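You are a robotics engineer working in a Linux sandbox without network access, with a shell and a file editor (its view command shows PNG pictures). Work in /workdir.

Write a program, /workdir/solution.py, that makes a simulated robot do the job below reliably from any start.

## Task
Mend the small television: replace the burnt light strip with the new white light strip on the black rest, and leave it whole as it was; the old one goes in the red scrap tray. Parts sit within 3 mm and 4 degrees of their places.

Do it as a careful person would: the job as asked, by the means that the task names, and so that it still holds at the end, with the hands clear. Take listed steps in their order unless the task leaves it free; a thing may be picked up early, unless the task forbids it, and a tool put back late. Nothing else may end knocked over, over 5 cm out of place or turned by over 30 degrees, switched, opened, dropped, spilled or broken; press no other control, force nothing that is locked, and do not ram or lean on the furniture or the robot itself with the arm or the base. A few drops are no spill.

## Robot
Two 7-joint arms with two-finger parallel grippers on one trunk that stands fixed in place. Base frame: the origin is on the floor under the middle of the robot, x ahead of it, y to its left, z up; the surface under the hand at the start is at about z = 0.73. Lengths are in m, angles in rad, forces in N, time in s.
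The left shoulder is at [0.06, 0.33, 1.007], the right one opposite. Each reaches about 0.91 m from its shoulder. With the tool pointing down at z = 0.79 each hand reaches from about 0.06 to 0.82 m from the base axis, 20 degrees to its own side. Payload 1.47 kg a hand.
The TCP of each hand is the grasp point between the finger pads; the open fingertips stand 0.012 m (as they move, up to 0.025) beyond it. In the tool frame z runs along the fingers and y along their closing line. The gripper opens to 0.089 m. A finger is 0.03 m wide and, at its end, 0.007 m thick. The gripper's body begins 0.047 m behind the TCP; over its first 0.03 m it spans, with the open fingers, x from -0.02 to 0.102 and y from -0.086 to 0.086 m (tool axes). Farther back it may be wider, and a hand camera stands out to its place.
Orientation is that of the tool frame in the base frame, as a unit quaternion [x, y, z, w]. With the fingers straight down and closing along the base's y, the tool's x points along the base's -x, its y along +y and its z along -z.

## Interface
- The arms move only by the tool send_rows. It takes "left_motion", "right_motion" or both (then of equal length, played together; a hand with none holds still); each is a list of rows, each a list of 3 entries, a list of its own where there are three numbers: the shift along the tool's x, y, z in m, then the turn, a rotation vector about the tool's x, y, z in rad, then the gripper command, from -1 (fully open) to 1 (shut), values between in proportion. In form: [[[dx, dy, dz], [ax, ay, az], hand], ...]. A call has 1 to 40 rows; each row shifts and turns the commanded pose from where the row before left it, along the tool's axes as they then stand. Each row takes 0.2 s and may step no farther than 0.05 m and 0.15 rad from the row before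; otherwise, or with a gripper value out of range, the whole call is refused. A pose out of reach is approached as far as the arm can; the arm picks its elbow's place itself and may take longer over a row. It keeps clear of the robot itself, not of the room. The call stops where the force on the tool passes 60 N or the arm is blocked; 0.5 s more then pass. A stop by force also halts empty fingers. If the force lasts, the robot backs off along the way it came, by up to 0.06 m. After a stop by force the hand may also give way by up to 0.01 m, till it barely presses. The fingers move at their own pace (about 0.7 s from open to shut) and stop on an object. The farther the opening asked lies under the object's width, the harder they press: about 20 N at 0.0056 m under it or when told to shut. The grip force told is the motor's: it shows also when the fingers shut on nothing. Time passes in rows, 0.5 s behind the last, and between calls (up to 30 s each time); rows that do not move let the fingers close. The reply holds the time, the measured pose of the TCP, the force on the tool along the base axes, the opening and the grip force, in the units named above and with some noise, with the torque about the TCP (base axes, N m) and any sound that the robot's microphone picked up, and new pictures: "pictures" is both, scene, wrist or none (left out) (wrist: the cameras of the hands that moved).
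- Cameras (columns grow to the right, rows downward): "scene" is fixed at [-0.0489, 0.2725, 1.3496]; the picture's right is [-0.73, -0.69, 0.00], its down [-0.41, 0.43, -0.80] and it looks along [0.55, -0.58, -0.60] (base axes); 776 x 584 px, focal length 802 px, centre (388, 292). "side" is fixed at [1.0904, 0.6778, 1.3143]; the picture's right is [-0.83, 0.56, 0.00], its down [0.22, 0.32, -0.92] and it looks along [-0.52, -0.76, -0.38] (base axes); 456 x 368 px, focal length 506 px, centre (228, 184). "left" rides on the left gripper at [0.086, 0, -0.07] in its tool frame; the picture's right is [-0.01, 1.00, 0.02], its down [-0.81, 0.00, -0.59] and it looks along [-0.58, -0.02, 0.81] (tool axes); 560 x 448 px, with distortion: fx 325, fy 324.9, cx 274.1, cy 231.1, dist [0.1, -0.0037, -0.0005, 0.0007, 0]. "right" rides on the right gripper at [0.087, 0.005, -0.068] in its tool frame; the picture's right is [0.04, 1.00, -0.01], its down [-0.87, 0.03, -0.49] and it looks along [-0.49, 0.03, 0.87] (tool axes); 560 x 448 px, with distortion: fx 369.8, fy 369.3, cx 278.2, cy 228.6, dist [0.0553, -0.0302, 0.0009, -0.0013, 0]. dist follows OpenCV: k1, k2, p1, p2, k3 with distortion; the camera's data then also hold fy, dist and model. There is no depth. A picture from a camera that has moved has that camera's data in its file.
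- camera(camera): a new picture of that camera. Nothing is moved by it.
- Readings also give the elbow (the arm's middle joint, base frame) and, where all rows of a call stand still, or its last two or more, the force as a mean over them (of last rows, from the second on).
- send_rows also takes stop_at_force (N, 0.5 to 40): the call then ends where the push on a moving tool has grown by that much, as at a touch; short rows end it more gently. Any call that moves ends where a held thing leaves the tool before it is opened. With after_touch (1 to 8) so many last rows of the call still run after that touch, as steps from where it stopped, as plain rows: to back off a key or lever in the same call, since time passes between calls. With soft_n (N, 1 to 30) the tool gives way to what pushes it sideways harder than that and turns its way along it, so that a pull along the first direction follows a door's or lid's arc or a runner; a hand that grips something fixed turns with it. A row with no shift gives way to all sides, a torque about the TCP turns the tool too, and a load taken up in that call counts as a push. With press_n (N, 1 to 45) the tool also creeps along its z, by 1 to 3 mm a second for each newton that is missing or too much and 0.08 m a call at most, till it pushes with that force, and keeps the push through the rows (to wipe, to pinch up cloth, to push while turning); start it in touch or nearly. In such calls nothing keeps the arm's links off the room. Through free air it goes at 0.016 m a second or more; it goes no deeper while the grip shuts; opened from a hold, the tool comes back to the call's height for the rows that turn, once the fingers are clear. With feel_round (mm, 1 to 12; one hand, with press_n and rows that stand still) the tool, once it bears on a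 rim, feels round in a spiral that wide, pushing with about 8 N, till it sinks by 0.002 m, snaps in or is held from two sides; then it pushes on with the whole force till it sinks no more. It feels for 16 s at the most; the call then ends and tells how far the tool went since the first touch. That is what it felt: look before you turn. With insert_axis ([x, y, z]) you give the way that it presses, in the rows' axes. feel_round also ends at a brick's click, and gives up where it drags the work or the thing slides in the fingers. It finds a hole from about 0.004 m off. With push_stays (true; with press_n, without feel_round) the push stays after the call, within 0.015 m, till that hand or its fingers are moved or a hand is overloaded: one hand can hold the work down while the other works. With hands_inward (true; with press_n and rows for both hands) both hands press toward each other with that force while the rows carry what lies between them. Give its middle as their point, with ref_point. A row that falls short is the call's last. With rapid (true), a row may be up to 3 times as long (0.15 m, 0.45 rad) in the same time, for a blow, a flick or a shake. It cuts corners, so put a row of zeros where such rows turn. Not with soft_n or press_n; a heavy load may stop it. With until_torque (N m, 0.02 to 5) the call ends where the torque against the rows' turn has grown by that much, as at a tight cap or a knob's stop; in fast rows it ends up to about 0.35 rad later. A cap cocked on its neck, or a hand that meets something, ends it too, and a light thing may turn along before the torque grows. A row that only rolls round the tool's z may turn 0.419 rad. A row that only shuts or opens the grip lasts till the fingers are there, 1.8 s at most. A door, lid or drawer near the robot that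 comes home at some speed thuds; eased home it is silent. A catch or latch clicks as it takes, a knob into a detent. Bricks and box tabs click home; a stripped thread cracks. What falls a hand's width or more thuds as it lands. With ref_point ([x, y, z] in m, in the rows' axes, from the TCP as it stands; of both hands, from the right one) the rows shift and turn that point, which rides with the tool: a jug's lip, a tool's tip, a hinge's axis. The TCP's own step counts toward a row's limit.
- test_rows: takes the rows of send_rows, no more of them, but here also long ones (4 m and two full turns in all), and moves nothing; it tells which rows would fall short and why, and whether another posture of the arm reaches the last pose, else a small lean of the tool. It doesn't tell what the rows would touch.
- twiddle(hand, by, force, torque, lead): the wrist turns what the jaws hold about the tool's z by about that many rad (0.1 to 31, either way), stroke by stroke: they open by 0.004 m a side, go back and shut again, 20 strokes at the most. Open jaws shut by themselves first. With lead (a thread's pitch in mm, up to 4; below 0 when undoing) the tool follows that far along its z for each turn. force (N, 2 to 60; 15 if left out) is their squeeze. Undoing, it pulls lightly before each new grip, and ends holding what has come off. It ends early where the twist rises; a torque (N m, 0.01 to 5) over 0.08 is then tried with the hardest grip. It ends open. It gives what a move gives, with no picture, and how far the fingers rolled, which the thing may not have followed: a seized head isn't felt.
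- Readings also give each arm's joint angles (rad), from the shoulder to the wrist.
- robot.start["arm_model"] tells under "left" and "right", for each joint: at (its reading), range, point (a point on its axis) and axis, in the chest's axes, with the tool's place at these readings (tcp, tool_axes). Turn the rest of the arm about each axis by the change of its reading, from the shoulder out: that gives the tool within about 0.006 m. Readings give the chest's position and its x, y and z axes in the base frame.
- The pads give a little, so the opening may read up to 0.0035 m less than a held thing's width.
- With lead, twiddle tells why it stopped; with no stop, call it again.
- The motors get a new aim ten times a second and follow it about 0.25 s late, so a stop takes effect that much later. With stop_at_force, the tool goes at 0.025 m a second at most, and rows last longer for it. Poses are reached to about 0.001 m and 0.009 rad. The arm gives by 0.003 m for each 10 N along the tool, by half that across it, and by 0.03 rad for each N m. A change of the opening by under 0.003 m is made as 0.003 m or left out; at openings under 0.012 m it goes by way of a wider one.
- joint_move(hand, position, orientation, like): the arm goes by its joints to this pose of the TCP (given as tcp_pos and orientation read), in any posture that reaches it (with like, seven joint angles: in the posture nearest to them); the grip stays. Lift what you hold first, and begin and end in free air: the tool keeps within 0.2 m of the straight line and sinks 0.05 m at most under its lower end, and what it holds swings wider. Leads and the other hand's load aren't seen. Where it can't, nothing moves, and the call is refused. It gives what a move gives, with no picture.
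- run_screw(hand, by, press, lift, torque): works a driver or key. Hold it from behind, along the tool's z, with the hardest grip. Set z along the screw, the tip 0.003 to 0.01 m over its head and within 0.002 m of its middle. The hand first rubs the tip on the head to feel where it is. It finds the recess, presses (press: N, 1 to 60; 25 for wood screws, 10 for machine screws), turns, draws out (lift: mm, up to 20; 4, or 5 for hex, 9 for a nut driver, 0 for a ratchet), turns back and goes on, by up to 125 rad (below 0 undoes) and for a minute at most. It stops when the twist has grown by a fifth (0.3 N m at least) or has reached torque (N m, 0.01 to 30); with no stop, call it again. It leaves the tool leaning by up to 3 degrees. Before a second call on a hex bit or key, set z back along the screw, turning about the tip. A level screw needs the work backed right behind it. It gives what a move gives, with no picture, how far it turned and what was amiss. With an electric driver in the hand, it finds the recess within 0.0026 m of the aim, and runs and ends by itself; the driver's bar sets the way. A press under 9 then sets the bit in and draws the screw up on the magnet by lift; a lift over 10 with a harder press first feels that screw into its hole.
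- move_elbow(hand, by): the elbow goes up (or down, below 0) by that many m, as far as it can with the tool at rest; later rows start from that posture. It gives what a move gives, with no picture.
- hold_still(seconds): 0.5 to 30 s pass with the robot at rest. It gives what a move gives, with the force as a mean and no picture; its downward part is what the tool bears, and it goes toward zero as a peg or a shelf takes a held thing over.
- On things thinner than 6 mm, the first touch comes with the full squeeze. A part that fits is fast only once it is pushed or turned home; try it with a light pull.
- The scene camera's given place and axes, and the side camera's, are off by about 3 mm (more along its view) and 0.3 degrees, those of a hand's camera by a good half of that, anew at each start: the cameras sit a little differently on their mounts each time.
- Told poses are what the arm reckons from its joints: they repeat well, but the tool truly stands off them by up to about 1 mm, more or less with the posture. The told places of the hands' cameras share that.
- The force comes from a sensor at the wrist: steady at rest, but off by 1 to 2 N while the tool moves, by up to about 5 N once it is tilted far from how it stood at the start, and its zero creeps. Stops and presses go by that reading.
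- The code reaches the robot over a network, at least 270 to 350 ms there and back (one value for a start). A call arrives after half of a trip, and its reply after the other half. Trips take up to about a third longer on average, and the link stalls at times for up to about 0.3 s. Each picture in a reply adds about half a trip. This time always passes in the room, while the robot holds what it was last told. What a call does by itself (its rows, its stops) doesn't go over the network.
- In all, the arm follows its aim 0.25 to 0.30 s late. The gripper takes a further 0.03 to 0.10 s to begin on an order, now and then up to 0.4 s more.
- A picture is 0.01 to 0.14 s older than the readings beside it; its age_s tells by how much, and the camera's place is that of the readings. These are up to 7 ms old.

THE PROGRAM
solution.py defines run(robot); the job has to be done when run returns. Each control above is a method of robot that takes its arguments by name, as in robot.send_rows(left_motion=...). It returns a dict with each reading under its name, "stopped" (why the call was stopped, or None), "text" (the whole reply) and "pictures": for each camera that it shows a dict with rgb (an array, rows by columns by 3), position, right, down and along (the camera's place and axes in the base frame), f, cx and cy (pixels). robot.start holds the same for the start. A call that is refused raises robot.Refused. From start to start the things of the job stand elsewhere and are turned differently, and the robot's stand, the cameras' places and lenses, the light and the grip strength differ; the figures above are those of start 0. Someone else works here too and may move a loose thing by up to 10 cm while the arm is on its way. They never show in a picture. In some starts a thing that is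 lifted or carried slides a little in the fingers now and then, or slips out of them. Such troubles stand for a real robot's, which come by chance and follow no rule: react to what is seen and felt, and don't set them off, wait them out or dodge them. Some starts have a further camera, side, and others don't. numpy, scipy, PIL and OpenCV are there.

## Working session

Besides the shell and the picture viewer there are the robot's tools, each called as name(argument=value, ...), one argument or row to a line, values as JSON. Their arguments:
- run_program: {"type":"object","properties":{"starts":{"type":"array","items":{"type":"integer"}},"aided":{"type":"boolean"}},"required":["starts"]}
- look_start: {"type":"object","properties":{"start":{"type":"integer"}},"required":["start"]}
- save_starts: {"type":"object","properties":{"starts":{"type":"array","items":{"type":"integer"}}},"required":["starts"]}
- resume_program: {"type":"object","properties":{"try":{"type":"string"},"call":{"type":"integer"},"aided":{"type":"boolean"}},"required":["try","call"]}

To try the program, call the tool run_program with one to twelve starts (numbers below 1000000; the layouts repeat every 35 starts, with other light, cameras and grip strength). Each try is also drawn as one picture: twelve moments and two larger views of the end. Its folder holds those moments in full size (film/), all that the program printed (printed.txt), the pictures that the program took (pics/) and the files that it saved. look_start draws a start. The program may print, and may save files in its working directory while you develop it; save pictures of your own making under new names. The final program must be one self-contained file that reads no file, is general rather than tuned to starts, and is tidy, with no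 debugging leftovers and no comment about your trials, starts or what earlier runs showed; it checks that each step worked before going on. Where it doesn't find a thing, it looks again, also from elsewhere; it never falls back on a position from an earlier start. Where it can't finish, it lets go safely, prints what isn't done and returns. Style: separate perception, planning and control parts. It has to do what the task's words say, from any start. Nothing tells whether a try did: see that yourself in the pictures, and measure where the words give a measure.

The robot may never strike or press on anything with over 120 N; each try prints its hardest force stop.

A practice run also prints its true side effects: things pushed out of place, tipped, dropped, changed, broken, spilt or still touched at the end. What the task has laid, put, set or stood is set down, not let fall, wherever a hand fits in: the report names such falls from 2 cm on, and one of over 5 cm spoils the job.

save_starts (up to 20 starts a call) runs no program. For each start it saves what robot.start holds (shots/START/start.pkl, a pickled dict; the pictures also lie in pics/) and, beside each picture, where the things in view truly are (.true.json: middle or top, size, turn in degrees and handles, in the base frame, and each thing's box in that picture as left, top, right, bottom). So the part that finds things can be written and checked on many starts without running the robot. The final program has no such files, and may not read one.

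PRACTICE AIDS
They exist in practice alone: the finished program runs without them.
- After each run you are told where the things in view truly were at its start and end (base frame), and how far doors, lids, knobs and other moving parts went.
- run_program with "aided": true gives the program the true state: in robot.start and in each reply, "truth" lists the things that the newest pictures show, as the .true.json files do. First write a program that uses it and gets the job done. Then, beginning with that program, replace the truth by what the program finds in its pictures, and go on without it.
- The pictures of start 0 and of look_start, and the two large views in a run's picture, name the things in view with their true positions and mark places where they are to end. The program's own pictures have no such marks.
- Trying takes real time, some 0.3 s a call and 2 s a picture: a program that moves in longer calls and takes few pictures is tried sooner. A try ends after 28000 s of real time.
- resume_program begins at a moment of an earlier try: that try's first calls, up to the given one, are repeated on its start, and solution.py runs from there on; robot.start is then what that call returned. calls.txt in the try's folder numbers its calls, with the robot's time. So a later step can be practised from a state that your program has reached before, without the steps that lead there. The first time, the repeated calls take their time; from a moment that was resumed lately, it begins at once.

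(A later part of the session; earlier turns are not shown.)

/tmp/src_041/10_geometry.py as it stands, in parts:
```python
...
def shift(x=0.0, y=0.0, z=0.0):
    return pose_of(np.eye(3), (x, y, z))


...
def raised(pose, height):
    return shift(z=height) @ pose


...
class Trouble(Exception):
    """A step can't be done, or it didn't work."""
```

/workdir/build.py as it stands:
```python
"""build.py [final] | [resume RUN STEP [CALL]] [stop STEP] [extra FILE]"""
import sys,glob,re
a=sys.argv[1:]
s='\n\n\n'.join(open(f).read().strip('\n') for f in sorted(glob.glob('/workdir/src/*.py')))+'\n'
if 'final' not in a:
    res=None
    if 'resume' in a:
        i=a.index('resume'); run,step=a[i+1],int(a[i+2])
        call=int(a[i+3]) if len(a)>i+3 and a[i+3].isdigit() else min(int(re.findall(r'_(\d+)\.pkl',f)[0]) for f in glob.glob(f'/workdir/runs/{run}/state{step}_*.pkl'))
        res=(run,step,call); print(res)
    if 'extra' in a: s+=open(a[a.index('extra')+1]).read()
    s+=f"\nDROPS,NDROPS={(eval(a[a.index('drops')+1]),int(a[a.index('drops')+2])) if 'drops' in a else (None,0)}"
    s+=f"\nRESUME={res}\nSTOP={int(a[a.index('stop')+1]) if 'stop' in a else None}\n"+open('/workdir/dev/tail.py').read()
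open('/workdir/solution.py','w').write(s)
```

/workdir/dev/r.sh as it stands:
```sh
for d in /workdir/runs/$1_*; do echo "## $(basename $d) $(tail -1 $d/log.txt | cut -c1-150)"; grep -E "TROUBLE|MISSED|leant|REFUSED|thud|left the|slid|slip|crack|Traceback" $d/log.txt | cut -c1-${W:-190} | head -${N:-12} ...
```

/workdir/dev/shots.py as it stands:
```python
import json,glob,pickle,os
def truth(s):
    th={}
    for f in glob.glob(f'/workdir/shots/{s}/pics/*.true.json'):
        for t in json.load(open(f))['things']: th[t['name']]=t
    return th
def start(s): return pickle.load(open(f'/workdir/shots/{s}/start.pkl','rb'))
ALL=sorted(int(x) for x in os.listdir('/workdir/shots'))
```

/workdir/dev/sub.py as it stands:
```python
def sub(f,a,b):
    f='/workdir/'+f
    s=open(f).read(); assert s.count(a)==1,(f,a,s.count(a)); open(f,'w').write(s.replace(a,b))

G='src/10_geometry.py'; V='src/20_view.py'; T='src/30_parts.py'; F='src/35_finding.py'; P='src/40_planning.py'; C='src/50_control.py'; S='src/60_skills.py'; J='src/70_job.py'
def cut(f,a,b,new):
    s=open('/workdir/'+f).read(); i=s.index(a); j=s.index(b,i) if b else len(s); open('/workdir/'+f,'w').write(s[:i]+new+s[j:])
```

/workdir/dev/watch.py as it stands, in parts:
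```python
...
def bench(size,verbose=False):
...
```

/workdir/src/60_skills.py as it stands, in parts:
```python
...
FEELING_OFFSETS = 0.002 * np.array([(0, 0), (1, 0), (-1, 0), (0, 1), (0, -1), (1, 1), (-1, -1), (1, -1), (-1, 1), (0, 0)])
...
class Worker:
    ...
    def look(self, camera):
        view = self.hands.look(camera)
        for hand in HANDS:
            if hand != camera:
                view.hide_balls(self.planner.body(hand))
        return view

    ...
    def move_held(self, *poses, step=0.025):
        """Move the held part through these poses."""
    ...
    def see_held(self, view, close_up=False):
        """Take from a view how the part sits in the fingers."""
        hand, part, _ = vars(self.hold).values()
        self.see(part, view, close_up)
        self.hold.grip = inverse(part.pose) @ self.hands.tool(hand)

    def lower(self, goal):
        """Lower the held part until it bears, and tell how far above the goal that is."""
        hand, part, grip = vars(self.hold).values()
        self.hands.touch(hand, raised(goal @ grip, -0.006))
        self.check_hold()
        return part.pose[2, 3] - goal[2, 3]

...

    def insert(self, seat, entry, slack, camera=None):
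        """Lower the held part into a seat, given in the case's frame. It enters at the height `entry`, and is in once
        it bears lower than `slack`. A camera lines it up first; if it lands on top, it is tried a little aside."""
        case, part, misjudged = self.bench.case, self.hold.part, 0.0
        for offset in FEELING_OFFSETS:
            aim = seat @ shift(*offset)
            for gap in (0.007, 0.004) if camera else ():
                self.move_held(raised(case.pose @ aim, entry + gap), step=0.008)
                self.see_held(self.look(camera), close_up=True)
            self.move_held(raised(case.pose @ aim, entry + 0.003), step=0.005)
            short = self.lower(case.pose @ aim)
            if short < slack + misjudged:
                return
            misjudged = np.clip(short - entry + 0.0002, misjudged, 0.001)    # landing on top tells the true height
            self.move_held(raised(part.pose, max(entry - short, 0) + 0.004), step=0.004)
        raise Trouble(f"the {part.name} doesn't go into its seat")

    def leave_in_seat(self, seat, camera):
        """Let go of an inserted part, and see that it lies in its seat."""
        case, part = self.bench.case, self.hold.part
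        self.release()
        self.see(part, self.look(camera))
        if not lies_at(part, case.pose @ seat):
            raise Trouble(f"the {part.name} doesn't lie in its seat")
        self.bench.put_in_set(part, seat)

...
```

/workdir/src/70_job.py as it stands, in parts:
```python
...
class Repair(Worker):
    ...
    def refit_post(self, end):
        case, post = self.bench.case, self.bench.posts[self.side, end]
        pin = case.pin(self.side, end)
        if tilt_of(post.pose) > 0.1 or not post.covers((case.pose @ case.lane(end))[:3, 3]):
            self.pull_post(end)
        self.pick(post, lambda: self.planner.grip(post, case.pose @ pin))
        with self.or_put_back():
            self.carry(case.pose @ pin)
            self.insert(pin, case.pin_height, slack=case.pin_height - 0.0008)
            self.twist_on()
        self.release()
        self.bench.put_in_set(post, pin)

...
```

resume_program(
  try="042_start52",
  call=214,
  aided=true,
)

```text
start 52: the program ran to its end; ended at 603 s after 36 calls; force stops 0; side effects: bl post is still touched; picture: runs/045_start52/film.png
truly, at the start (base frame, m): small television case middle [0.692, -0.104, 0.758], turned -98.0 degrees; white light strip middle [0.522, 0.042, 0.753], turned 71.0 degrees; silver-framed screen middle [0.692, -0.104, 0.785], turned -98.0 degrees; scrap top [0.477, -0.319, 0.743], turned -98.0 degrees; black rest middle [0.533, 0.019, 0.745], turned -98.0 degrees; red scrap tray middle [0.477, -0.319, 0.75], turned -98.0 degrees
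truly, at the end (base frame, m): small television case middle [0.711, -0.093, 0.758], turned -94.0 degrees; white light strip middle [0.749, -0.096, 0.755], turned 86.0 degrees; white light strip middle [0.673, -0.09, 0.755], turned -94.0 degrees; white diffuser panel middle [0.734, 0.212, 0.776], turned -24.0 degrees; silver-framed screen middle [0.737, 0.213, 0.753], turned -24.0 degrees; blue support post middle [0.752, -0.05, 0.762], turned -94.0 degrees; blue support post middle [0.725, -0.15, 0.769], turned -99.0 degrees; blue support post middle [0.676, -0.045, 0.762], turned -94.0 degrees; blue support post middle [0.67, -0.135, 0.762], turned -94.0 degrees; burnt light strip middle [0.477, -0.319, 0.747], turned -98.0 degrees; scrap top [0.477, -0.318, 0.743], turned -98.0 degrees; backlight leaflet middle [0.934, -0.17, 0.865], turned -86.0 degrees; black rest middle [0.533, 0.019, 0.745], turned -98.0 degrees; red scrap tray middle [0.477, -0.318, 0.75], turned -98.0 degrees
OFF (0, 0) [ 0.7224 -0.1529  0.7832]
OFF (0.003, 0) [ 0.7253 -0.1534  0.7832]
OFF (0, 0.003) [ 0.7228 -0.15    0.7832]
OFF (-0.0025, -0.0025) [ 0.7195 -0.1551  0.7832]
OFF (0, -0.004) [ 0.7218 -0.1569  0.7832]
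OFF (0, 0) [ 0.7224 -0.1529  0.7832]
END call 250 t603 cpu 1
```

```bash
cd /workdir && cut -c1-420 runs/045_start52/log.txt | tail -62
```

```text
== step 10 press on the second post: call 214 t0 cpu 0
  215 send_ r4 t466 p[0.6795, -0.1817, 0.8406] F[-0.1, -0.1, 0.2] w0.0275 q3=0.08 q7=-1.15 
  216 look right
     saw case [ 0.6912 -0.1032  0.7773] [-8.1 -0.  -0. ] size 0.9961 n98 1.00 moved [ 0.1 -0.5  0.2] ERR [ 0.2 -0.2  0.3] -0.1
     saw post [ 0.6792 -0.1822  0.7516] [-8.1 -0.  -0. ] size 0.9961 n38 1.00 moved [-0.5 -0.2 -0. ] ERR [ 0.2 -0.2  0.7] 0.9
  217 send_ r2 t468 p[0.6787, -0.1823, 0.798] F[0.4, -0.1, 0.5] w0.0275 q3=0.08 q7=-1.15 
  218 send_ r12 t472 p[0.679, -0.1821, 0.7797] F[-0.1, 0.1, 1.0] w0.0275 q3=0.08 q7=-1.16 
  219 send_ r2 t473 p[0.6793, -0.1823, 0.7814] F[0.59, -0.15, 1.68] w0.0140 q3=0.08 q7=-1.16 
  220 send_ r6 t475 p[0.7228, -0.1527, 0.7975] F[0.8, 0.5, 0.9] w0.0140 q3=0.09 q7=-1.14 
OFF (0, 0) [ 0.7224 -0.1529  0.7832]
  221 send_ r1 t476 p[0.722, -0.1534, 0.7934] F[0.2, 0.1, 0.1] w0.0140 q3=0.08 q7=-1.13 
  222 send_ r12 t479 p[0.7225, -0.1532, 0.7896] F[0.4, 0.0, 1.2] w0.0140 q3=0.08 q7=-1.13 ['touch']
     short post 6.4
  223 send_ r3 t496 p[0.7178, -0.1501, 0.7879] F[0.31, -0.15, 7.89] w0.0140 q3=0.09 q7=-1.11 ['the right tool went since the first touch: [-0.0049, 0.0029, -0.001]']
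   ['time_s: 496.2', "right joints allow a turn about the tool's z of: [4.538, -2.094]", 'the right tool went since the first touch: [-0.0049, 0.0029, -0.001]'] None ['stopped', 'text', 'time_s', 'chest position', 'chest axes', 'truth', 'pictures', 'arm_model', 'stopped in row 17 (right hand)', 'stopped in row 8 (left hand)', 'heard', 'stopped in row 9 (right hand)', 'stopped in row 17 (left hand)', 'stopped in row 2
  224 send_ r1 t498 p[0.7148, -0.1477, 0.7956] F[0.1, 0.0, 0.0] w0.0140 q3=0.10 q7=-1.12 
  225 look right
OFF (0.003, 0) [ 0.7253 -0.1534  0.7832]
  226 send_ r3 t500 p[0.7256, -0.153, 0.7951] F[0.2, 0.0, 0.0] w0.0140 q3=0.09 q7=-1.12 
  227 send_ r12 t502 p[0.7259, -0.1544, 0.7847] F[0.7, -1.6, 0.8] w0.0140 q3=0.09 q7=-1.12 ['touch']
     short post 1.5
  228 send_ r3 t520 p[0.7292, -0.1481, 0.7845] F[-0.27, -0.78, 8.04] w0.0140 q3=0.10 q7=-1.13 ['the right tool went since the first touch: [0.0029, 0.0057, -0.0001]']
   ['time_s: 519.5', "right joints allow a turn about the tool's z of: [4.538, -2.094]", 'the right tool went since the first touch: [0.0029, 0.0057, -0.0001]'] None ['stopped', 'text', 'time_s', 'chest position', 'chest axes', 'truth', 'pictures', 'arm_model', 'stopped in row 17 (right hand)', 'stopped in row 8 (left hand)', 'heard', 'stopped in row 9 (right hand)', 'stopped in row 17 (left hand)', 'stopped in row 2
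  229 send_ r1 t521 p[0.7299, -0.1512, 0.7956] F[-0.2, -0.3, -0.1] w0.0140 q3=0.10 q7=-1.13 
  230 look right
OFF (0, 0.003) [ 0.7228 -0.15    0.7832]
  231 send_ r2 t523 p[0.723, -0.1503, 0.7939] F[0.0, 0.0, 0.2] w0.0140 q3=0.10 q7=-1.12 
  232 send_ r12 t525 p[0.7234, -0.1503, 0.7905] F[0.3, 0.1, 0.4] w0.0140 q3=0.10 q7=-1.12 ['touch']
     short post 7.3
  233 send_ r3 t530 p[0.7248, -0.1536, 0.7828] F[-0.81, -0.58, 6.74] w0.0140 q3=0.11 q7=-1.13 ['the right tool went since the first touch: [0.0007, -0.0034, -0.0076]', 'stopped in row 3 (right hand): it sank and bears again, or is held from two sides; the commanded pose is now the measured one']
   ['time_s: 530.5', "right joints allow a turn about the tool's z of: [4.538, -2.094]", 'the right tool went since the first touch: [0.0007, -0.0034, -0.0076]', 'stopped in row 3 (right hand): it sank and bears again, or is held from two sides; the commanded pose is now the measured one'] stopped in row 3 (right hand): it sank and bears again, or is held from two sides; the commanded pose is now the measured one ['s
  234 send_ r1 t532 p[0.7254, -0.1541, 0.7974] F[0.3, 0.2, 0.0] w0.0140 q3=0.11 q7=-1.13 
  235 look right
OFF (-0.0025, -0.0025) [ 0.7195 -0.1551  0.7832]
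  236 send_ r2 t534 p[0.7193, -0.1546, 0.7944] F[0.2, 0.3, 0.2] w0.0140 q3=0.11 q7=-1.13 
  237 send_ r12 t537 p[0.7198, -0.1544, 0.7829] F[0.0, 0.2, 0.5] w0.0140 q3=0.11 q7=-1.13 ['touch']
     short post -0.3
  238 send_ r3 t554 p[0.7158, -0.1516, 0.7827] F[-0.17, -0.4, 7.99] w0.0140 q3=0.11 q7=-1.11 ['the right tool went since the first touch: [-0.0047, 0.0027, -0.0001]']
   ['time_s: 554.2', "right joints allow a turn about the tool's z of: [4.538, -2.094]", 'the right tool went since the first touch: [-0.0047, 0.0027, -0.0001]'] None ['stopped', 'text', 'time_s', 'chest position', 'chest axes', 'truth', 'pictures', 'arm_model', 'stopped in row 17 (right hand)', 'stopped in row 8 (left hand)', 'heard', 'stopped in row 9 (right hand)', 'stopped in row 17 (left hand)', 'stopped in row 
  239 send_ r1 t555 p[0.7129, -0.1487, 0.7909] F[0.2, 0.2, -0.1] w0.0140 q3=0.12 q7=-1.11 
  240 look right
OFF (0, -0.004) [ 0.7218 -0.1569  0.7832]
  241 send_ r3 t557 p[0.7227, -0.1574, 0.7942] F[0.0, 0.1, 0.1] w0.0140 q3=0.12 q7=-1.12 
  242 send_ r12 t560 p[0.7225, -0.1567, 0.7828] F[0.3, 0.2, 0.5] w0.0140 q3=0.12 q7=-1.12 ['touch']
     short post -0.4
  243 send_ r3 t578 p[0.718, -0.1586, 0.7812] F[-0.34, -0.03, 7.84] w0.0140 q3=0.12 q7=-1.12 ['the right tool went since the first touch: [-0.0052, -0.002, -0.0014]']
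   ['time_s: 577.9', "right joints allow a turn about the tool's z of: [4.538, -2.094]", 'the right tool went since the first touch: [-0.0052, -0.002, -0.0014]'] None ['stopped', 'text', 'time_s', 'chest position', 'chest axes', 'truth', 'pictures', 'arm_model', 'stopped in row 17 (right hand)', 'stopped in row 8 (left hand)', 'heard', 'stopped in row 9 (right hand)', 'stopped in row 17 (left hand)', 'stopped in row 
  244 send_ r1 t579 p[0.7149, -0.1556, 0.7887] F[0.1, -0.1, -0.5] w0.0140 q3=0.13 q7=-1.12 
  245 look right
OFF (0, 0) [ 0.7224 -0.1529  0.7832]
  246 send_ r2 t581 p[0.722, -0.1532, 0.7951] F[0.1, -0.1, 0.0] w0.0140 q3=0.13 q7=-1.12 
  247 send_ r12 t584 p[0.7232, -0.1528, 0.7814] F[-0.1, 0.0, 0.5] w0.0140 q3=0.12 q7=-1.11 ['touch']
     short post -1.8
  248 send_ r3 t602 p[0.7263, -0.1483, 0.7812] F[-0.18, -0.16, 7.76] w0.0140 q3=0.13 q7=-1.10 ['the right tool went since the first touch: [0.0034, 0.0047, 0.0]']
   ['time_s: 601.5', "right joints allow a turn about the tool's z of: [4.538, -2.094]", 'the right tool went since the first touch: [0.0034, 0.0047, 0.0]'] None ['stopped', 'text', 'time_s', 'chest position', 'chest axes', 'truth', 'pictures', 'arm_model', 'stopped in row 17 (right hand)', 'stopped in row 8 (left hand)', 'heard', 'stopped in row 9 (right hand)', 'stopped in row 17 (left hand)', 'stopped in row 28 (l
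  249 send_ r1 t603 p[0.7245, -0.15, 0.7899] F[0.2, -0.1, -0.1] w0.0140 q3=0.13 q7=-1.11 
  250 look right
== step 11 put back the diffuser: call 250 t603 cpu 1
END call 250 t603 cpu 1
```

```bash
cd /workdir && python - <<'E'
exec(open('dev/sub.py').read())
cut(S,"    def insert(self","    def leave_in_seat",'''    def feel_in(self, seat, entry, slack, camera=None):
        """Lower the held part into a seat, given in the case's frame; whether it went in. It enters at the height `entry`,
        and is in once it bears lower than `slack`. A camera lines it up first; if it lands on top, it is tried a little aside."""
        case, part, misjudged = self.bench.case, self.hold.part, 0.0
        for offset in FEELING_OFFSETS:
            aim = seat @ shift(*offset)
            for gap in (0.007, 0.004) if camera else ():
                self.move_held(raised(case.pose @ aim, entry + gap), step=0.008)
                self.see_held(self.look(camera), close_up=True)
            self.move_held(raised(case.pose @ aim, entry + 0.003), step=0.005)
            short = self.lower(case.pose @ aim)
            if short < slack + misjudged:
                return True
            misjudged = np.clip(short - entry + 0.0002, misjudged, 0.001)    # landing on top tells the true height
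            self.move_held(raised(part.pose, max(entry - short, 0) + 0.004), step=0.004)
        return False

    def insert(self, seat, entry, slack, camera):
        if not self.feel_in(seat, entry, slack, camera):
            raise Trouble(f"the {self.hold.part.name} doesn't go into its seat")

''')
sub(J,"""            self.insert(pin, case.pin_height, slack=case.pin_height - 0.0008)
""","""            if not self.feel_in(pin, case.pin_height, slack=case.pin_height - 0.0012):
                self.lower(case.pose @ pin)    # a tight post resists from the very top of its pin
""")
E
python build.py
```

```text
(no output)
```

run_program(
  starts=[51,52,55,57,58,60,61,62,64,66,68,69],
  aided=true,
)

```text
start 51: the program ran to its end; ended at 475 s after 225 calls; force stops 0; side effects: none; picture: runs/046_start51/film.png
truly, at the start (base frame, m): small television case middle [0.628, -0.162, 0.743], turned -108.0 degrees; white light strip middle [0.423, -0.071, 0.737], turned 82.0 degrees; silver-framed screen middle [0.628, -0.162, 0.771], turned -108.0 degrees; scrap top [0.372, -0.337, 0.728], turned -102.0 degrees; red scrap tray middle [0.372, -0.337, 0.735], turned -102.0 degrees; black rest middle [0.441, -0.075, 0.73], turned -87.0 degrees
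truly, at the end (base frame, m): small television case middle [0.628, -0.163, 0.743], turned -108.0 degrees; white light strip middle [0.665, -0.175, 0.741], turned 72.0 degrees; silver-framed screen middle [0.628, -0.163, 0.771], turned -108.0 degrees; burnt light strip middle [0.372, -0.338, 0.733], turned -102.0 degrees; scrap top [0.373, -0.337, 0.728], turned -102.0 degrees; red scrap tray middle [0.373, -0.337, 0.735], turned -102.0 degrees; black rest middle [0.441, -0.075, 0.73], turned -86.0 degrees
END call 225 t475 cpu 35

start 52: the program ran to its end; ended at 600 s after 291 calls; force stops 0; side effects: none; picture: runs/046_start52/film.png
truly, at the start (base frame, m): small television case middle [0.692, -0.104, 0.758], turned -98.0 degrees; white light strip middle [0.522, 0.042, 0.753], turned 71.0 degrees; silver-framed screen middle [0.692, -0.104, 0.785], turned -98.0 degrees; scrap top [0.477, -0.319, 0.743], turned -98.0 degrees; black rest middle [0.533, 0.019, 0.745], turned -98.0 degrees; red scrap tray middle [0.477, -0.319, 0.75], turned -98.0 degrees
truly, at the end (base frame, m): small television case middle [0.695, -0.105, 0.758], turned -97.0 degrees; white light strip middle [0.732, -0.109, 0.755], turned 83.0 degrees; silver-framed screen middle [0.695, -0.105, 0.785], turned -97.0 degrees; burnt light strip middle [0.477, -0.319, 0.747], turned -98.0 degrees; scrap top [0.477, -0.318, 0.743], turned -98.0 degrees; red scrap tray middle [0.477, -0.318, 0.75], turned -98.0 degrees
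END call 291 t600 cpu 30

start 55: the program ran to its end; ended at 621 s after 297 calls; force stops 0; side effects: none; picture: runs/046_start55/film.png
truly, at the start (base frame, m): small television case middle [0.572, -0.089, 0.757], turned -85.0 degrees; white light strip middle [0.41, 0.044, 0.755], turned 90.0 degrees; silver-framed screen middle [0.572, -0.089, 0.784], turned -85.0 degrees; scrap top [0.388, -0.213, 0.743], turned -87.0 degrees; red scrap tray middle [0.388, -0.213, 0.749], turned -87.0 degrees; black rest middle [0.407, 0.057, 0.744], turned -91.0 degrees
truly, at the end (base frame, m): small television case middle [0.574, -0.087, 0.757], turned -84.0 degrees; white light strip middle [0.61, -0.083, 0.755], turned 96.0 degrees; silver-framed screen middle [0.574, -0.087, 0.784], turned -84.0 degrees; burnt light strip middle [0.389, -0.214, 0.747], turned -86.0 degrees; scrap top [0.388, -0.213, 0.743], turned -87.0 degrees; red scrap tray middle [0.388, -0.213, 0.749], turned -87.0 degrees
Couldn't press on the second post: the post isn't between the fingers.
END call 297 t620 cpu 53

start 57: the program ran to its end; ended at 486 s after 248 calls; force stops 0; side effects: none; picture: runs/046_start57/film.png
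truly, at the start (base frame, m): small television case middle [0.569, 0.031, 0.755], turned -92.0 degrees; white light strip middle [0.384, 0.144, 0.753], turned -96.0 degrees; silver-framed screen middle [0.569, 0.031, 0.781], turned -92.0 degrees; scrap top [0.384, -0.23, 0.741], turned -75.0 degrees; red scrap tray middle [0.384, -0.23, 0.748], turned -75.0 degrees; black rest middle [0.396, 0.146, 0.743], turned -94.0 degrees; backlight leaflet middle [0.81, -0.023, 0.86], turned -108.0 degrees
truly, at the end (base frame, m): small television case middle [0.571, 0.031, 0.755], turned -92.0 degrees; white light strip middle [0.537, 0.031, 0.753], turned -94.0 degrees; silver-framed screen middle [0.571, 0.031, 0.781], turned -92.0 degrees; burnt light strip middle [0.385, -0.23, 0.746], turned -75.0 degrees; scrap top [0.384, -0.23, 0.741], turned -75.0 degrees; red scrap tray middle [0.384, -0.23, 0.748], turned -75.0 degrees; black rest middle [0.396, 0.146, 0.743], turned -94.0 degrees
Couldn't put back the diffuser: the diffuser isn't between the fingers.
END call 248 t486 cpu 42

start 58: the program ran to its end; ended at 474 s after 241 calls; force stops 0; side effects: none; picture: runs/046_start58/film.png
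truly, at the start (base frame, m): small television case middle [0.693, -0.198, 0.752], turned -109.0 degrees; white light strip middle [0.531, -0.13, 0.748], turned -85.0 degrees; silver-framed screen middle [0.693, -0.198, 0.782], turned -109.0 degrees; scrap top [0.45, -0.408, 0.736], turned -111.0 degrees; red scrap tray middle [0.45, -0.408, 0.743], turned -111.0 degrees; black rest middle [0.531, -0.13, 0.737], turned -85.0 degrees
truly, at the end (base frame, m): small television case middle [0.694, -0.199, 0.752], turned -110.0 degrees; white light strip middle [0.656, -0.185, 0.75], turned -109.0 degrees; silver-framed screen middle [0.694, -0.199, 0.782], turned -110.0 degrees; burnt light strip middle [0.45, -0.407, 0.741], turned -111.0 degrees; scrap top [0.45, -0.408, 0.736], turned -111.0 degrees; red scrap tray middle [0.45, -0.408, 0.743], turned -111.0 degrees; black rest middle [0.531, -0.13, 0.737], turned -85.0 degrees
END call 241 t474 cpu 30

start 60: the program ran to its end; ended at 429 s after 220 calls; force stops 0; side effects: none; picture: runs/046_start60/film.png
truly, at the start (base frame, m): small television case middle [0.555, 0.124, 0.752], turned -79.0 degrees; white light strip middle [0.4, 0.194, 0.748], turned -92.0 degrees; silver-framed screen middle [0.555, 0.124, 0.781], turned -79.0 degrees; scrap top [0.405, -0.216, 0.736], turned -85.0 degrees; black rest middle [0.4, 0.194, 0.737], turned -92.0 degrees; red scrap tray middle [0.405, -0.216, 0.743], turned -85.0 degrees; backlight leaflet middle [0.779, 0.108, 0.858], turned -84.0 degrees
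truly, at the end (base frame, m): small television case middle [0.556, 0.123, 0.752], turned -79.0 degrees; white light strip middle [0.517, 0.115, 0.749], turned -80.0 degrees; silver-framed screen middle [0.556, 0.123, 0.781], turned -79.0 degrees; burnt light strip middle [0.406, -0.215, 0.741], turned -85.0 degrees; scrap top [0.406, -0.215, 0.736], turned -85.0 degrees; red scrap tray middle [0.406, -0.215, 0.743], turned -85.0 degrees; black rest middle [0.4, 0.194, 0.737], turned -92.0 degrees
END call 220 t429 cpu 42

start 61: the program ran to its end; ended at 617 s after 308 calls; force stops 0; side effects: none; picture: runs/046_start61/film.png
truly, at the start (base frame, m): small television case middle [0.67, 0.106, 0.751], turned -77.0 degrees; white light strip middle [0.496, 0.153, 0.75], turned -56.0 degrees; silver-framed screen middle [0.67, 0.106, 0.778], turned -77.0 degrees; scrap top [0.598, -0.199, 0.737], turned -68.0 degrees; black rest middle [0.496, 0.153, 0.739], turned -56.0 degrees; red scrap tray middle [0.598, -0.199, 0.744], turned -68.0 degrees; backlight leaflet middle [0.849, 0.233, 0.863], turned -77.0 degrees
truly, at the end (base frame, m): small television case middle [0.672, 0.104, 0.751], turned -78.0 degrees; white light strip middle [0.637, 0.096, 0.749], turned -78.0 degrees; silver-framed screen middle [0.672, 0.104, 0.778], turned -78.0 degrees; burnt light strip middle [0.598, -0.198, 0.742], turned -68.0 degrees; scrap top [0.598, -0.199, 0.737], turned -68.0 degrees; red scrap tray middle [0.598, -0.199, 0.744], turned -68.0 degrees; black rest middle [0.496, 0.153, 0.739], turned -56.0 degrees
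END call 308 t617 cpu 30

start 62: the program ran to its end; ended at 557 s after 299 calls; force stops 0; side effects: none; picture: runs/046_start62/film.png
truly, at the start (base frame, m): small television case middle [0.682, 0.142, 0.752], turned -78.0 degrees; white light strip middle [0.53, 0.17, 0.749], turned -79.0 degrees; silver-framed screen middle [0.682, 0.142, 0.779], turned -78.0 degrees; scrap top [0.59, -0.103, 0.737], turned -77.0 degrees; red scrap tray middle [0.59, -0.103, 0.744], turned -77.0 degrees; black rest middle [0.517, 0.187, 0.739], turned -69.0 degrees
truly, at the end (base frame, m): small television case middle [0.682, 0.142, 0.752], turned -78.0 degrees; white light strip middle [0.719, 0.149, 0.75], turned -79.0 degrees; silver-framed screen middle [0.682, 0.142, 0.779], turned -78.0 degrees; burnt light strip middle [0.59, -0.102, 0.742], turned -77.0 degrees; scrap top [0.59, -0.103, 0.737], turned -77.0 degrees; black rest middle [0.517, 0.187, 0.739], turned -69.0 degrees; red scrap tray middle [0.59, -0.103, 0.744], turned -77.0 degrees
Couldn't put back the screen: the screen doesn't show where it should be.
END call 299 t556 cpu 35

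start 64: the program ran to its end; ended at 258 s after 120 calls; force stops 0; side effects: none; picture: runs/046_start64/film.png
truly, at the start (base frame, m): small television case middle [0.631, 0.009, 0.742], turned -86.0 degrees; white light strip middle [0.451, 0.133, 0.74], turned -53.0 degrees; silver-framed screen middle [0.631, 0.009, 0.768], turned -86.0 degrees; scrap top [0.498, -0.156, 0.728], turned -73.0 degrees; black rest middle [0.451, 0.133, 0.73], turned -53.0 degrees; red scrap tray middle [0.498, -0.156, 0.734], turned -73.0 degrees; backlight leaflet middle [0.834, 0.161, 0.85], turned -81.0 degrees
truly, at the end (base frame, m): small television case middle [0.63, 0.011, 0.742], turned -86.0 degrees; white light strip middle [0.666, 0.013, 0.74], turned -86.0 degrees; white light strip middle [0.451, 0.133, 0.74], turned -53.0 degrees; white diffuser panel middle [0.583, 0.308, 0.759], turned -86.0 degrees; silver-framed screen middle [0.584, 0.306, 0.738], turned -86.0 degrees; blue support post middle [0.663, 0.056, 0.746], turned -86.0 degrees; blue support post middle [0.669, -0.029, 0.746], turned -86.0 degrees; blue support post middle [0.625, 0.085, 0.744], turned -106.0 degrees; blue support post middle [0.636, -0.066, 0.744], turned -86.0 degrees; burnt light strip middle [0.593, 0.008, 0.74], turned -86.0 degrees; scrap top [0.498, -0.156, 0.728], turned -73.0 degrees; red scrap tray middle [0.498, -0.156, 0.734], turned -73.0 degrees; black rest middle [0.451, 0.133, 0.73], turned -53.0 degrees
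Couldn't put the burnt strip in the scrap tray: no hand can get at the burnt strip.
Couldn't put the burnt strip in the scrap tray: no hand can get at the burnt strip.
Couldn't put the burnt strip in the scrap tray: no hand can get at the burnt strip.
Couldn't put the burnt strip in the scrap tray: no hand can get at the burnt strip.
Couldn't put the burnt strip in the scrap tray: no hand can get at the burnt strip.
Not done: put the burnt strip in the scrap tray; fit the new strip; press on the first post; press on the second post; put back the diffuser; put back the screen; click the screen home
END call 120 t258 cpu 36

start 66: the program ran to its end; ended at 469 s after 243 calls; force stops 0; side effects: none; picture: runs/046_start66/film.png
truly, at the start (base frame, m): small television case middle [0.569, 0.086, 0.748], turned -80.0 degrees; white light strip middle [0.394, 0.115, 0.744], turned 93.0 degrees; silver-framed screen middle [0.569, 0.086, 0.773], turned -80.0 degrees; scrap top [0.447, -0.168, 0.734], turned -83.0 degrees; red scrap tray middle [0.447, -0.168, 0.74], turned -83.0 degrees; black rest middle [0.401, 0.094, 0.736], turned -62.0 degrees
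truly, at the end (base frame, m): small television case middle [0.572, 0.084, 0.748], turned -80.0 degrees; white light strip middle [0.538, 0.078, 0.746], turned 101.0 degrees; silver-framed screen middle [0.572, 0.084, 0.773], turned -80.0 degrees; burnt light strip middle [0.447, -0.168, 0.738], turned -83.0 degrees; scrap top [0.447, -0.168, 0.734], turned -83.0 degrees; red scrap tray middle [0.447, -0.168, 0.74], turned -83.0 degrees
END call 243 t469 cpu 32

start 68: the program ran to its end; ended at 628 s after 300 calls; force stops 0; side effects: none; picture: runs/046_start68/film.png
truly, at the start (base frame, m): small television case middle [0.533, -0.004, 0.746], turned -95.0 degrees; white light strip middle [0.367, 0.015, 0.743], turned -116.0 degrees; silver-framed screen middle [0.533, -0.004, 0.774], turned -95.0 degrees; scrap top [0.363, -0.286, 0.731], turned -85.0 degrees; black rest middle [0.367, 0.015, 0.733], turned -116.0 degrees; red scrap tray middle [0.363, -0.286, 0.738], turned -85.0 degrees; backlight leaflet middle [0.763, 0.038, 0.853], turned -99.0 degrees
truly, at the end (base frame, m): small television case middle [0.535, -0.007, 0.746], turned -94.0 degrees; white light strip middle [0.574, -0.01, 0.744], turned -95.0 degrees; silver-framed screen middle [0.535, -0.007, 0.774], turned -94.0 degrees; burnt light strip middle [0.365, -0.285, 0.736], turned -85.0 degrees; scrap top [0.364, -0.285, 0.731], turned -85.0 degrees; red scrap tray middle [0.364, -0.285, 0.738], turned -85.0 degrees; black rest middle [0.367, 0.015, 0.733], turned -116.0 degrees
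Couldn't put back the screen: the screen isn't between the fingers.
END call 300 t628 cpu 39

start 69: the program ran to its end; ended at 463 s after 230 calls; force stops 0; side effects: none; picture: runs/046_start69/film.png
truly, at the start (base frame, m): small television case middle [0.63, 0.034, 0.741], turned -77.0 degrees; white light strip middle [0.451, 0.074, 0.738], turned 101.0 degrees; silver-framed screen middle [0.63, 0.034, 0.77], turned -77.0 degrees; scrap top [0.545, -0.265, 0.725], turned -79.0 degrees; black rest middle [0.449, 0.063, 0.727], turned -73.0 degrees; red scrap tray middle [0.545, -0.265, 0.732], turned -79.0 degrees
truly, at the end (base frame, m): small television case middle [0.631, 0.033, 0.741], turned -77.0 degrees; white light strip middle [0.592, 0.024, 0.738], turned 103.0 degrees; silver-framed screen middle [0.631, 0.033, 0.77], turned -77.0 degrees; burnt light strip middle [0.546, -0.266, 0.73], turned -79.0 degrees; scrap top [0.545, -0.265, 0.725], turned -79.0 degrees; red scrap tray middle [0.545, -0.265, 0.732], turned -79.0 degrees
END call 230 t463 cpu 30
```

```bash
cd /workdir && N=10 sh dev/r.sh 046 | grep -v "MISSED screen.* 0.79  \]"; grep -H leant runs/046*/log.txt
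```

```text
## 046_start51 END call 225 t475 cpu 35
scr 26.8, scr -3.3, dif -5.1, pos 2.5, pos 2.7, bur -3.9, new -0.4, pos 4.2, pos 4.1, dif 0.0, scr 1.0, 
## 046_start52 END call 291 t600 cpu 30
scr 33.5, scr -1.8, dif -1.4, pos 1.1, pos 0.9, bur -1.0, new -0.3, pos 5.6, pos 6.5, pos 6.8, pos 6.2, pos 6.6, pos 6.3, pos 7.1, pos 6.5, pos 6.7, pos 6.6, pos 6.3, pos 6.7, dif 1.3, scr 1.2, 
## 046_start55 END call 297 t620 cpu 53
  170 send_ r1 t362 p[0.6121, -0.1299, 0.7944] F[0.1, -0.1, 0.9] w0.0000 q3=-0.01 q7=1.82 ['stopped in row 1 (right hand): the held thing left the tool; the commanded pose is now the measure
TROUBLE press on the second post -> the post isn't between the fingers
scr 32.3, scr -0.7, dif 1.8, pos -0.6, pos -0.0, bur -0.4, new 0.3, pos 4.9, pos -0.4, pos 1.1, pos 4.4, dif 0.0, scr -0.4, 
## 046_start57 END call 248 t486 cpu 42
  182 send_ l16 t365 p[0.5227, 0.2438, 0.8338] F[0.2, 0.0, 0.0] w0.0000 q3=0.04 q7=1.72 ['stopped in row 8 (left hand): the held thing left the tool; the commanded pose is now the measured o
TROUBLE put back the diffuser -> the diffuser isn't between the fingers
scr 29.0, scr -1.5, dif 1.7, pos 0.2, pos 0.2, bur -1.6, new 0.7, pos 2.7, pos 1.1, dif 1.5, scr 1.0, 
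## 046_start58 END call 241 t474 cpu 30
scr 33.7, scr 0.2, dif 0.7, pos -0.4, pos -1.3, bur 1.0, new 0.1, pos 4.0, pos 3.4, dif 1.0, scr 2.5, 
## 046_start60 END call 220 t429 cpu 42
scr 34.6, scr 1.1, dif 0.6, pos -0.6, pos -0.5, bur 0.3, new 0.3, pos -0.9, pos 2.5, dif 0.9, scr 0.8, 
## 046_start61 END call 308 t617 cpu 30
scr 29.8, scr -0.5, dif -0.8, pos -1.4, pos -0.5, bur -0.4, new -0.7, pos 7.8, pos 8.1, pos 8.2, pos 8.2, pos 7.9, pos 8.2, pos 7.6, pos 7.9, pos 8.5, pos 8.0, pos 7.9, pos 7.0, pos 7.3, pos 7.3, pos 7.2, pos 7.5, pos 7.4, pos 7.5, pos 7.2, pos 7.2, pos 7.0, pos 7.1, dif 1.0, scr 2.6, 
## 046_start62 END call 299 t556 cpu 35
     MISSED screen [0.6823 0.1441 0.8441] [12.2  0.5 -0.5] size 0.9831 n104 0.57 moved [-0.1  0.2  4.6] ERR [0.4 0.  3.8] 0.2
     MISSED screen [0.682  0.1517 0.8383] [11.4  1.3  0.3] size 0.9831 n118 0.64 moved [ 0.  -3.1  2.3] ERR [ 0.3  7.8 -1.9] -0.6
TROUBLE put back the screen -> the screen doesn't show where it should be
     MISSED screen [0.6806 0.142  0.794 ] [11.9 -0.1 -0.1] size 0.9831 n54 0.61 moved [-0.6 -0.2 -0.2] ERR [-1.4 -0.  -0.3] -0.1
scr 32.1, scr 0.7, dif 0.7, pos -0.3, pos -0.7, bur -0.0, new -0.1, pos -1.3, pos 2.6, dif 2.4, dif 3.8, dif 2.4, dif 2.5, dif 3.0, dif 4.8, dif 3.5, dif 3.9, dif 2.2, dif 1.3, scr -0.2, scr -0.6, 
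## 046_start64 END call 120 t258 cpu 36
TROUBLE put the burnt strip in the scrap tray -> no hand can get at the burnt strip
TROUBLE put the burnt strip in the scrap tray -> no hand can get at the burnt strip
TROUBLE put the burnt strip in the scrap tray -> no hand can get at the burnt strip
TROUBLE put the burnt strip in the scrap tray -> no hand can get at the burnt strip
TROUBLE put the burnt strip in the scrap tray -> no hand can get at the burnt strip
scr 29.8, scr 1.4, dif 1.3, pos -3.7, pos -2.1, 
## 046_start66 END call 243 t469 cpu 32
     MISSED scrap tray [ 0.4491 -0.1672  0.7507] [7.9 0.  0. ] size 0.9221 n119 0.43 moved [3.2 0.3 0. ] ERR [2.1 0.8 0.5] 0.9
scr 30.0, scr 0.5, dif 0.3, pos 1.7, pos 1.7, bur 0.4, new 0.7, pos 4.9, pos 4.7, dif 0.9, scr 0.9, 
## 046_start68 END call 300 t628 cpu 39
TROUBLE put back the screen -> the screen isn't between the fingers
scr 33.7, scr 0.6, dif 0.7, pos 0.0, pos -0.1, bur 0.0, new -0.1, pos 5.5, pos 6.5, pos 6.6, pos 6.5, pos 6.4, pos 6.4, pos 7.1, pos 6.4, pos 6.8, pos 7.0, pos 6.6, pos 6.6, dif -0.4, scr 1.0, 
## 046_start69 END call 230 t463 cpu 30
scr 31.5, scr -2.5, dif -2.5, pos 0.5, pos 0.4, bur -2.0, new -0.0, pos 5.4, pos 4.3, dif -0.9, scr 0.6, 
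```

```bash
cd /workdir && cat dev/env.py; ls runs/046_start64 | grep state; awk '/== step 4 /{p=1} /== step 8 /{p=0} p' runs/046_start64/log.txt | cut -c1-150 | head -70
```

```text
import glob as _g,sys,pickle,time
for _f in sorted(_g.glob('/workdir/src/[1-9]*.py')): exec(compile(open(_f).read(),_f,'exec'))
sys.path.insert(0,'/workdir/dev')
import shots
np.set_printoptions(suppress=True,precision=4,linewidth=170)
def tool_of(d,h): return pose_of(Rotation.from_quat(d[h+'_orientation']).as_matrix(),d[h+'_tcp_pos'])
_M={}
def mount(s,h):
    if (s,h) not in _M:
        d=shots.start(s); _M[s,h]=measure_mount_error([d['pictures'][h]],[tool_of(d,h)])[0]
    return _M[s,h]
def oldview(f,h='right',s=0):
    d=pickle.load(open('/workdir/runs/'+f+'.pkl','rb'))
    return View(d['pic'],tool_of(d['read'],h),d['read'][h+'_gripper_width'],mount(s,h))
def draw(v,part,pose,name,k=2):
    im=cv2.resize(v.rgb.astype(np.uint8)[:,:,::-1],None,fx=k,fy=k,interpolation=cv2.INTER_CUBIC)
    e=part.edges(apply(np.linalg.inv(pose),v.eye))
    for p in v.project(apply(pose,e.points)): cv2.circle(im,tuple(np.rint((p+0.5)*k-0.5).astype(int).tolist()),1,(0,0,255),-1)
    cv2.imwrite(name,im)
def rep(tag,s): print(tag,s.pose[:3,3],np.degrees([yaw_of(s.pose),s.pose[2,0],s.pose[2,1]]).round(2),round(s.growth,4),s.support,round(s.share,2))
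class _U(pickle.Unpickler):
    def persistent_load(s,k): return None if k=='robot' else globals()[k]
def _setstate(s,d): s.__dict__.update(d); s.rgb=s.rgb.astype(np.float32)
View.__setstate__=_setstate
def load(f): return _U(open(_g.glob('/workdir/runs/'+f+'*.pkl')[0],'rb')).load()
TRUE={'screen':'silver-framed screen','diffuser':'white diffuser panel','case':'small television case','burnt strip':'burnt light strip','new strip':'white light strip','post':'blue support post','scrap tray':'red scrap tray'}
def part_in(d,name,k=0): return [p for p in d['parts'] if p.name==name][k]
def true_pose(d,part):
    ts=[t for t in d['truth'] if t['name']==TRUE[part.name]]
    if not ts: return None
    t=min(ts,key=lambda t:np.linalg.norm(part.pose[:3,3]-t['centre']))
    return facing(level((*t['centre'][:2],t['centre'][2]-(part.top+part.bottom)/2),np.radians(t['yaw']+90)),part.pose)
def mont(ims,out,cols=3):
    while len(ims)%cols: ims.append(np.zeros_like(ims[0]))
    cv2.imwrite(out,np.vstack([np.hstack(ims[i:i+cols]) for i in range(0,len(ims),cols)]))
def pic(v,part=None,pose=None,k=1):
    im=cv2.resize(v.rgb.astype(np.uint8)[:,:,::-1],None,fx=k,fy=k,interpolation=cv2.INTER_CUBIC)
    if part is not None and pose is not None:
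        e=part.edges(apply(np.linalg.inv(pose),v.eye))
        for p in v.project(apply(pose,e.points)): cv2.circle(im,tuple(np.rint((p+0.5)*k-0.5).astype(int).tolist()),1,(0,255,0),-1)
    return im
def picview(f,s,h=None,opening=0.0149):
    import json
    p=json.load(open('/workdir/runs/'+f+'.json')); p['rgb']=cv2.imread('/workdir/runs/'+f+'.png')[:,:,::-1]
    if h is None: return View(p)
    d=shots.start(s); m=inverse(tool_of(d,h))@View(d['pictures'][h]).camera
    return View(p,View(p).camera@inverse(m),opening,mount(s,h))
def masked(v,part=None,pose=None):
    im=pic(v,part,pose); im[v.open_area==0]=im[v.open_area==0]*np.array([0.6,0.6,1.0]); return im
state1_5.pkl
state2_5.pkl
state3_52.pkl
state4_69.pkl
state5_72.pkl
state6_89.pkl
state7_102.pkl
state7_107.pkl
state7_111.pkl
state7_114.pkl
state7_117.pkl
== step 4 tell which strip is burnt: call 69 t153 cpu 24
  70 joint r t156 p[0.5296, 0.0063, 0.8706] F[0.3, -0.3, 0.0] w0.0344 q3=0.02 q7=1.78 
  71 send_ r1 t157 p[0.5294, 0.0062, 0.8657] F[0.1, -0.5, 0.1] w0.0344 q3=0.02 q7=1.80 
  72 look right
     saw case [0.6302 0.009  0.7575] [ 4.1 -0.  -0. ] size 0.9542 n188 1.00 moved [-1.   0.2 -0.7] ERR [-0.8 -1.  -2.6] 0.1
== step 5 pull the first post: call 72 t157 cpu 24
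  73 joint r t161 p[0.4294, -0.2442, 0.9019] F[0.0, -0.2, -0.2] w0.0344 q3=-0.02 q7=1.57 
  74 send_ l1 t162 p[0.5098, 0.3012, 0.8666] F[0.3, -0.1, -0.3] w0.0312 q3=-0.07 q7=-1.44 
  75 send_ l2 t163 p[0.51, 0.3012, 0.8666] F[0.31, 0.07, -0.28] w0.0272 q3=-0.07 q7=-1.44 
  76 joint l t166 p[0.5908, 0.0507, 0.8666] F[0.2, -0.2, 0.0] w0.0272 q3=0.02 q7=-1.00 
  77 send_ l2 t168 p[0.5914, 0.0493, 0.8239] F[0.5, -0.3, 0.4] w0.0272 q3=0.02 q7=-1.00 
  78 look left
     saw case [0.6305 0.0111 0.7597] [ 4.2 -0.  -0. ] size 0.9542 n107 1.00 moved [0.3 2.1 2.2] ERR [-0.5  1.1 -0.5] 0.2
     saw post [0.5912 0.0528 0.7346] [ 4.2 -0.  -0. ] size 0.9542 n38 1.00 moved [0.  1.5 0. ] ERR [-0.8  1.8 -2.6] 0.2
  79 send_ l2 t170 p[0.5908, 0.0528, 0.7811] F[0.3, -0.2, 0.4] w0.0272 q3=0.03 q7=-1.00 
  80 send_ l13 t173 p[0.5911, 0.0524, 0.7633] F[0.4, 0.4, 0.2] w0.0272 q3=0.03 q7=-1.00 
  81 send_ l2 t174 p[0.5911, 0.0524, 0.7634] F[0.54, 0.27, 0.21] w0.0131 q3=0.03 q7=-1.00 
  82 send_ l21 t180 p[0.5908, 0.0524, 0.7683] F[0.54, 0.13, 0.51] w0.0128 q3=0.02 q7=-1.00 ['heard: pop']
  83 send_ l5 t181 p[0.6244, 0.0862, 0.7782] F[0.5, -0.1, 0.1] w0.0128 q3=0.02 q7=-1.08 
  84 send_ l1 t182 p[0.625, 0.0873, 0.7785] F[0.5, 0.1, -0.1] w0.0128 q3=0.02 q7=-1.08 
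  85 send_ l14 t186 p[0.6253, 0.087, 0.76] F[0.3, 0.2, 1.0] w0.0128 q3=0.02 q7=-1.08 ['touch']
     short post -3.7
  86 send_ l2 t188 p[0.6253, 0.0871, 0.76] F[0.35, 0.35, 0.55] w0.0269 q3=0.02 q7=-1.08 
  87 send_ l3 t189 p[0.6254, 0.0882, 0.8199] F[0.5, 0.3, -0.1] w0.0269 q3=0.03 q7=-1.09 
  88 look left
     saw post [0.625  0.086  0.7349] [ 4.2 -0.  -0. ] size 0.9542 n38 1.00 moved [ 0.1 -1.2 -0. ] ERR [-1.   1.  -0.4] 20.2
  89 look left
     saw case [0.6298 0.0114 0.7597] [ 4.3 -0.   0. ] size 0.9542 n86 1.00 moved [-0.7  0.3  0.1] ERR [-0.2  0.4 -0.4] 0.3
== step 6 pull the second post: call 89 t189 cpu 25
  90 send_ l4 t193 p[0.5973, -0.0334, 0.8229] F[0.7, 0.4, 0.4] w0.0269 q3=0.06 q7=-0.88 
  91 look left
     saw case [0.6298 0.0116 0.7598] [ 4.3 -0.   0. ] size 0.9542 n134 1.00 moved [0.  0.2 0. ] ERR [-0.2  0.6 -0.3] 0.3
     saw post [ 0.5968 -0.0324  0.7346] [ 4.3 -0.  -0. ] size 0.9542 n38 1.00 moved [-0.   1.5  0. ] ERR [-0.2  2.6 -2.6] 0.3
  92 send_ l2 t195 p[0.5963, -0.0327, 0.7808] F[0.9, 0.1, 0.0] w0.0269 q3=0.06 q7=-0.87 
  93 send_ l12 t199 p[0.5967, -0.0332, 0.7625] F[0.4, -0.2, 0.1] w0.0269 q3=0.06 q7=-0.87 
  94 send_ l2 t200 p[0.5967, -0.0331, 0.7625] F[0.48, -0.26, 0.26] w0.0131 q3=0.06 q7=-0.87 
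  95 send_ l21 t205 p[0.597, -0.0325, 0.7685] F[0.68, -0.05, 0.93] w0.0131 q3=0.05 q7=-0.87 ['heard: pop']
  96 send_ l6 t207 p[0.6352, -0.0647, 0.7779] F[0.4, 0.1, 0.2] w0.0131 q3=0.05 q7=-0.87 
  97 send_ l1 t208 p[0.6352, -0.0643, 0.7778] F[0.6, 0.2, 0.1] w0.0131 q3=0.05 q7=-0.87 
  98 send_ l14 t212 p[0.6357, -0.0646, 0.7608] F[0.4, 0.0, 0.9] w0.0131 q3=0.05 q7=-0.87 ['touch']
     short post -2.1
  99 send_ l2 t214 p[0.6356, -0.0646, 0.7608] F[0.38, -0.06, 0.45] w0.0275 q3=0.05 q7=-0.87 
  100 send_ l3 t215 p[0.6349, -0.0643, 0.8204] F[0.8, -0.2, -0.1] w0.0275 q3=0.06 q7=-0.87 
  101 look left
     saw post [ 0.6356 -0.0655  0.735 ] [ 4.3 -0.   0. ] size 0.9542 n38 1.00 moved [ 0.1 -1.  -0. ] ERR [-0.4  0.5 -0.2] 0.3
  102 look left
     saw case [0.6293 0.0116 0.7598] [ 4. -0.  0.] size 0.9542 n74 1.00 moved [-0.6 -0.   0.1] ERR [-0.7  0.6 -0.3] 0.0
== step 7 put the burnt strip in the scrap tray: call 102 t215 cpu 25
  103 send_ l10 t220 p[0.5593, -0.1051, 0.8402] F[0.1, 0.2, 0.2] w0.0275 q3=0.55 q7=-1.88 
  104 look left
     saw scrap tray [ 0.498  -0.1553  0.7429] [16.9 -0.  -0. ] size 0.9638 n100 1.00 moved [-0.5  0.9  0. ] ERR [ 0.   0.7 -1.6] -0.1
TROUBLE put the burnt strip in the scrap tray -> no hand can get at the burnt strip
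Couldn't put the burnt strip in the scrap tray: no hand can get at the burnt strip.
  105 send_ l1 t223 p[0.5598, -0.1055, 0.8712] F[1.0, 0.0, 1.0] w0.0275 q3=0.55 q7=-1.85 
  106 joint l t226 p[0.3519, 0.3985, 1.0621] F[0.6, 0.0, 0.3] w0.0275 q3=0.01 q7=-1.57 
  107 send_ r6 t228 p[0.3508, -0.262, 1.0618] F[-0.3, -0.1, -0.1] w0.0344 q3=0.00 q7=1.57 
== step 7 put the burnt strip in the scrap tray: call 107 t228 cpu 28
  108 joint r t232 p[0.4499, -0.1778, 0.8699] F[0.1, -0.4, 0.0] w0.0344 q3=-0.04 q7=-0.03 
  109 send_ r1 t233 p[0.4503, -0.1785, 0.8599] F[0.0, -0.4, 0.0] w0.0344 q3=-0.04 q7=-0.03 
  110 look right
     saw scrap tray [ 0.4968 -0.1566  0.7429] [16.8 -0.  -0. ] size 0.9611 n104 1.00 moved [-1.2 -1.4  0. ] ERR [-1.2 -0.6 -1.6] -0.2
TROUBLE put the burnt strip in the scrap tray -> no hand can get at the burnt strip
Couldn't put the burnt strip in the scrap tray: no hand can get at the burnt strip.
  111 send_ r7 t237 p[0.3518, -0.2625, 1.0612] F[-0.2, -0.2, 0.0] w0.0344 q3=-0.03 q7=0.01 
== step 7 put the burnt strip in the scrap tray: call 111 t237 cpu 30
  112 send_ r7 t240 p[0.4484, -0.1802, 0.8599] F[-0.1, -0.8, -0.6] w0.0344 q3=0.02 q7=-0.06 
  113 look right
     saw scrap tray [ 0.4972 -0.1564  0.7429] [16.8 -0.   0. ] size 0.9606 n104 1.00 moved [0.4 0.2 0. ] ERR [-0.8 -0.4 -1.6] -0.2
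TROUBLE put the burnt strip in the scrap tray -> no hand can get at the burnt strip
Couldn't put the burnt strip in the scrap tray: no hand can get at the burnt strip.
```

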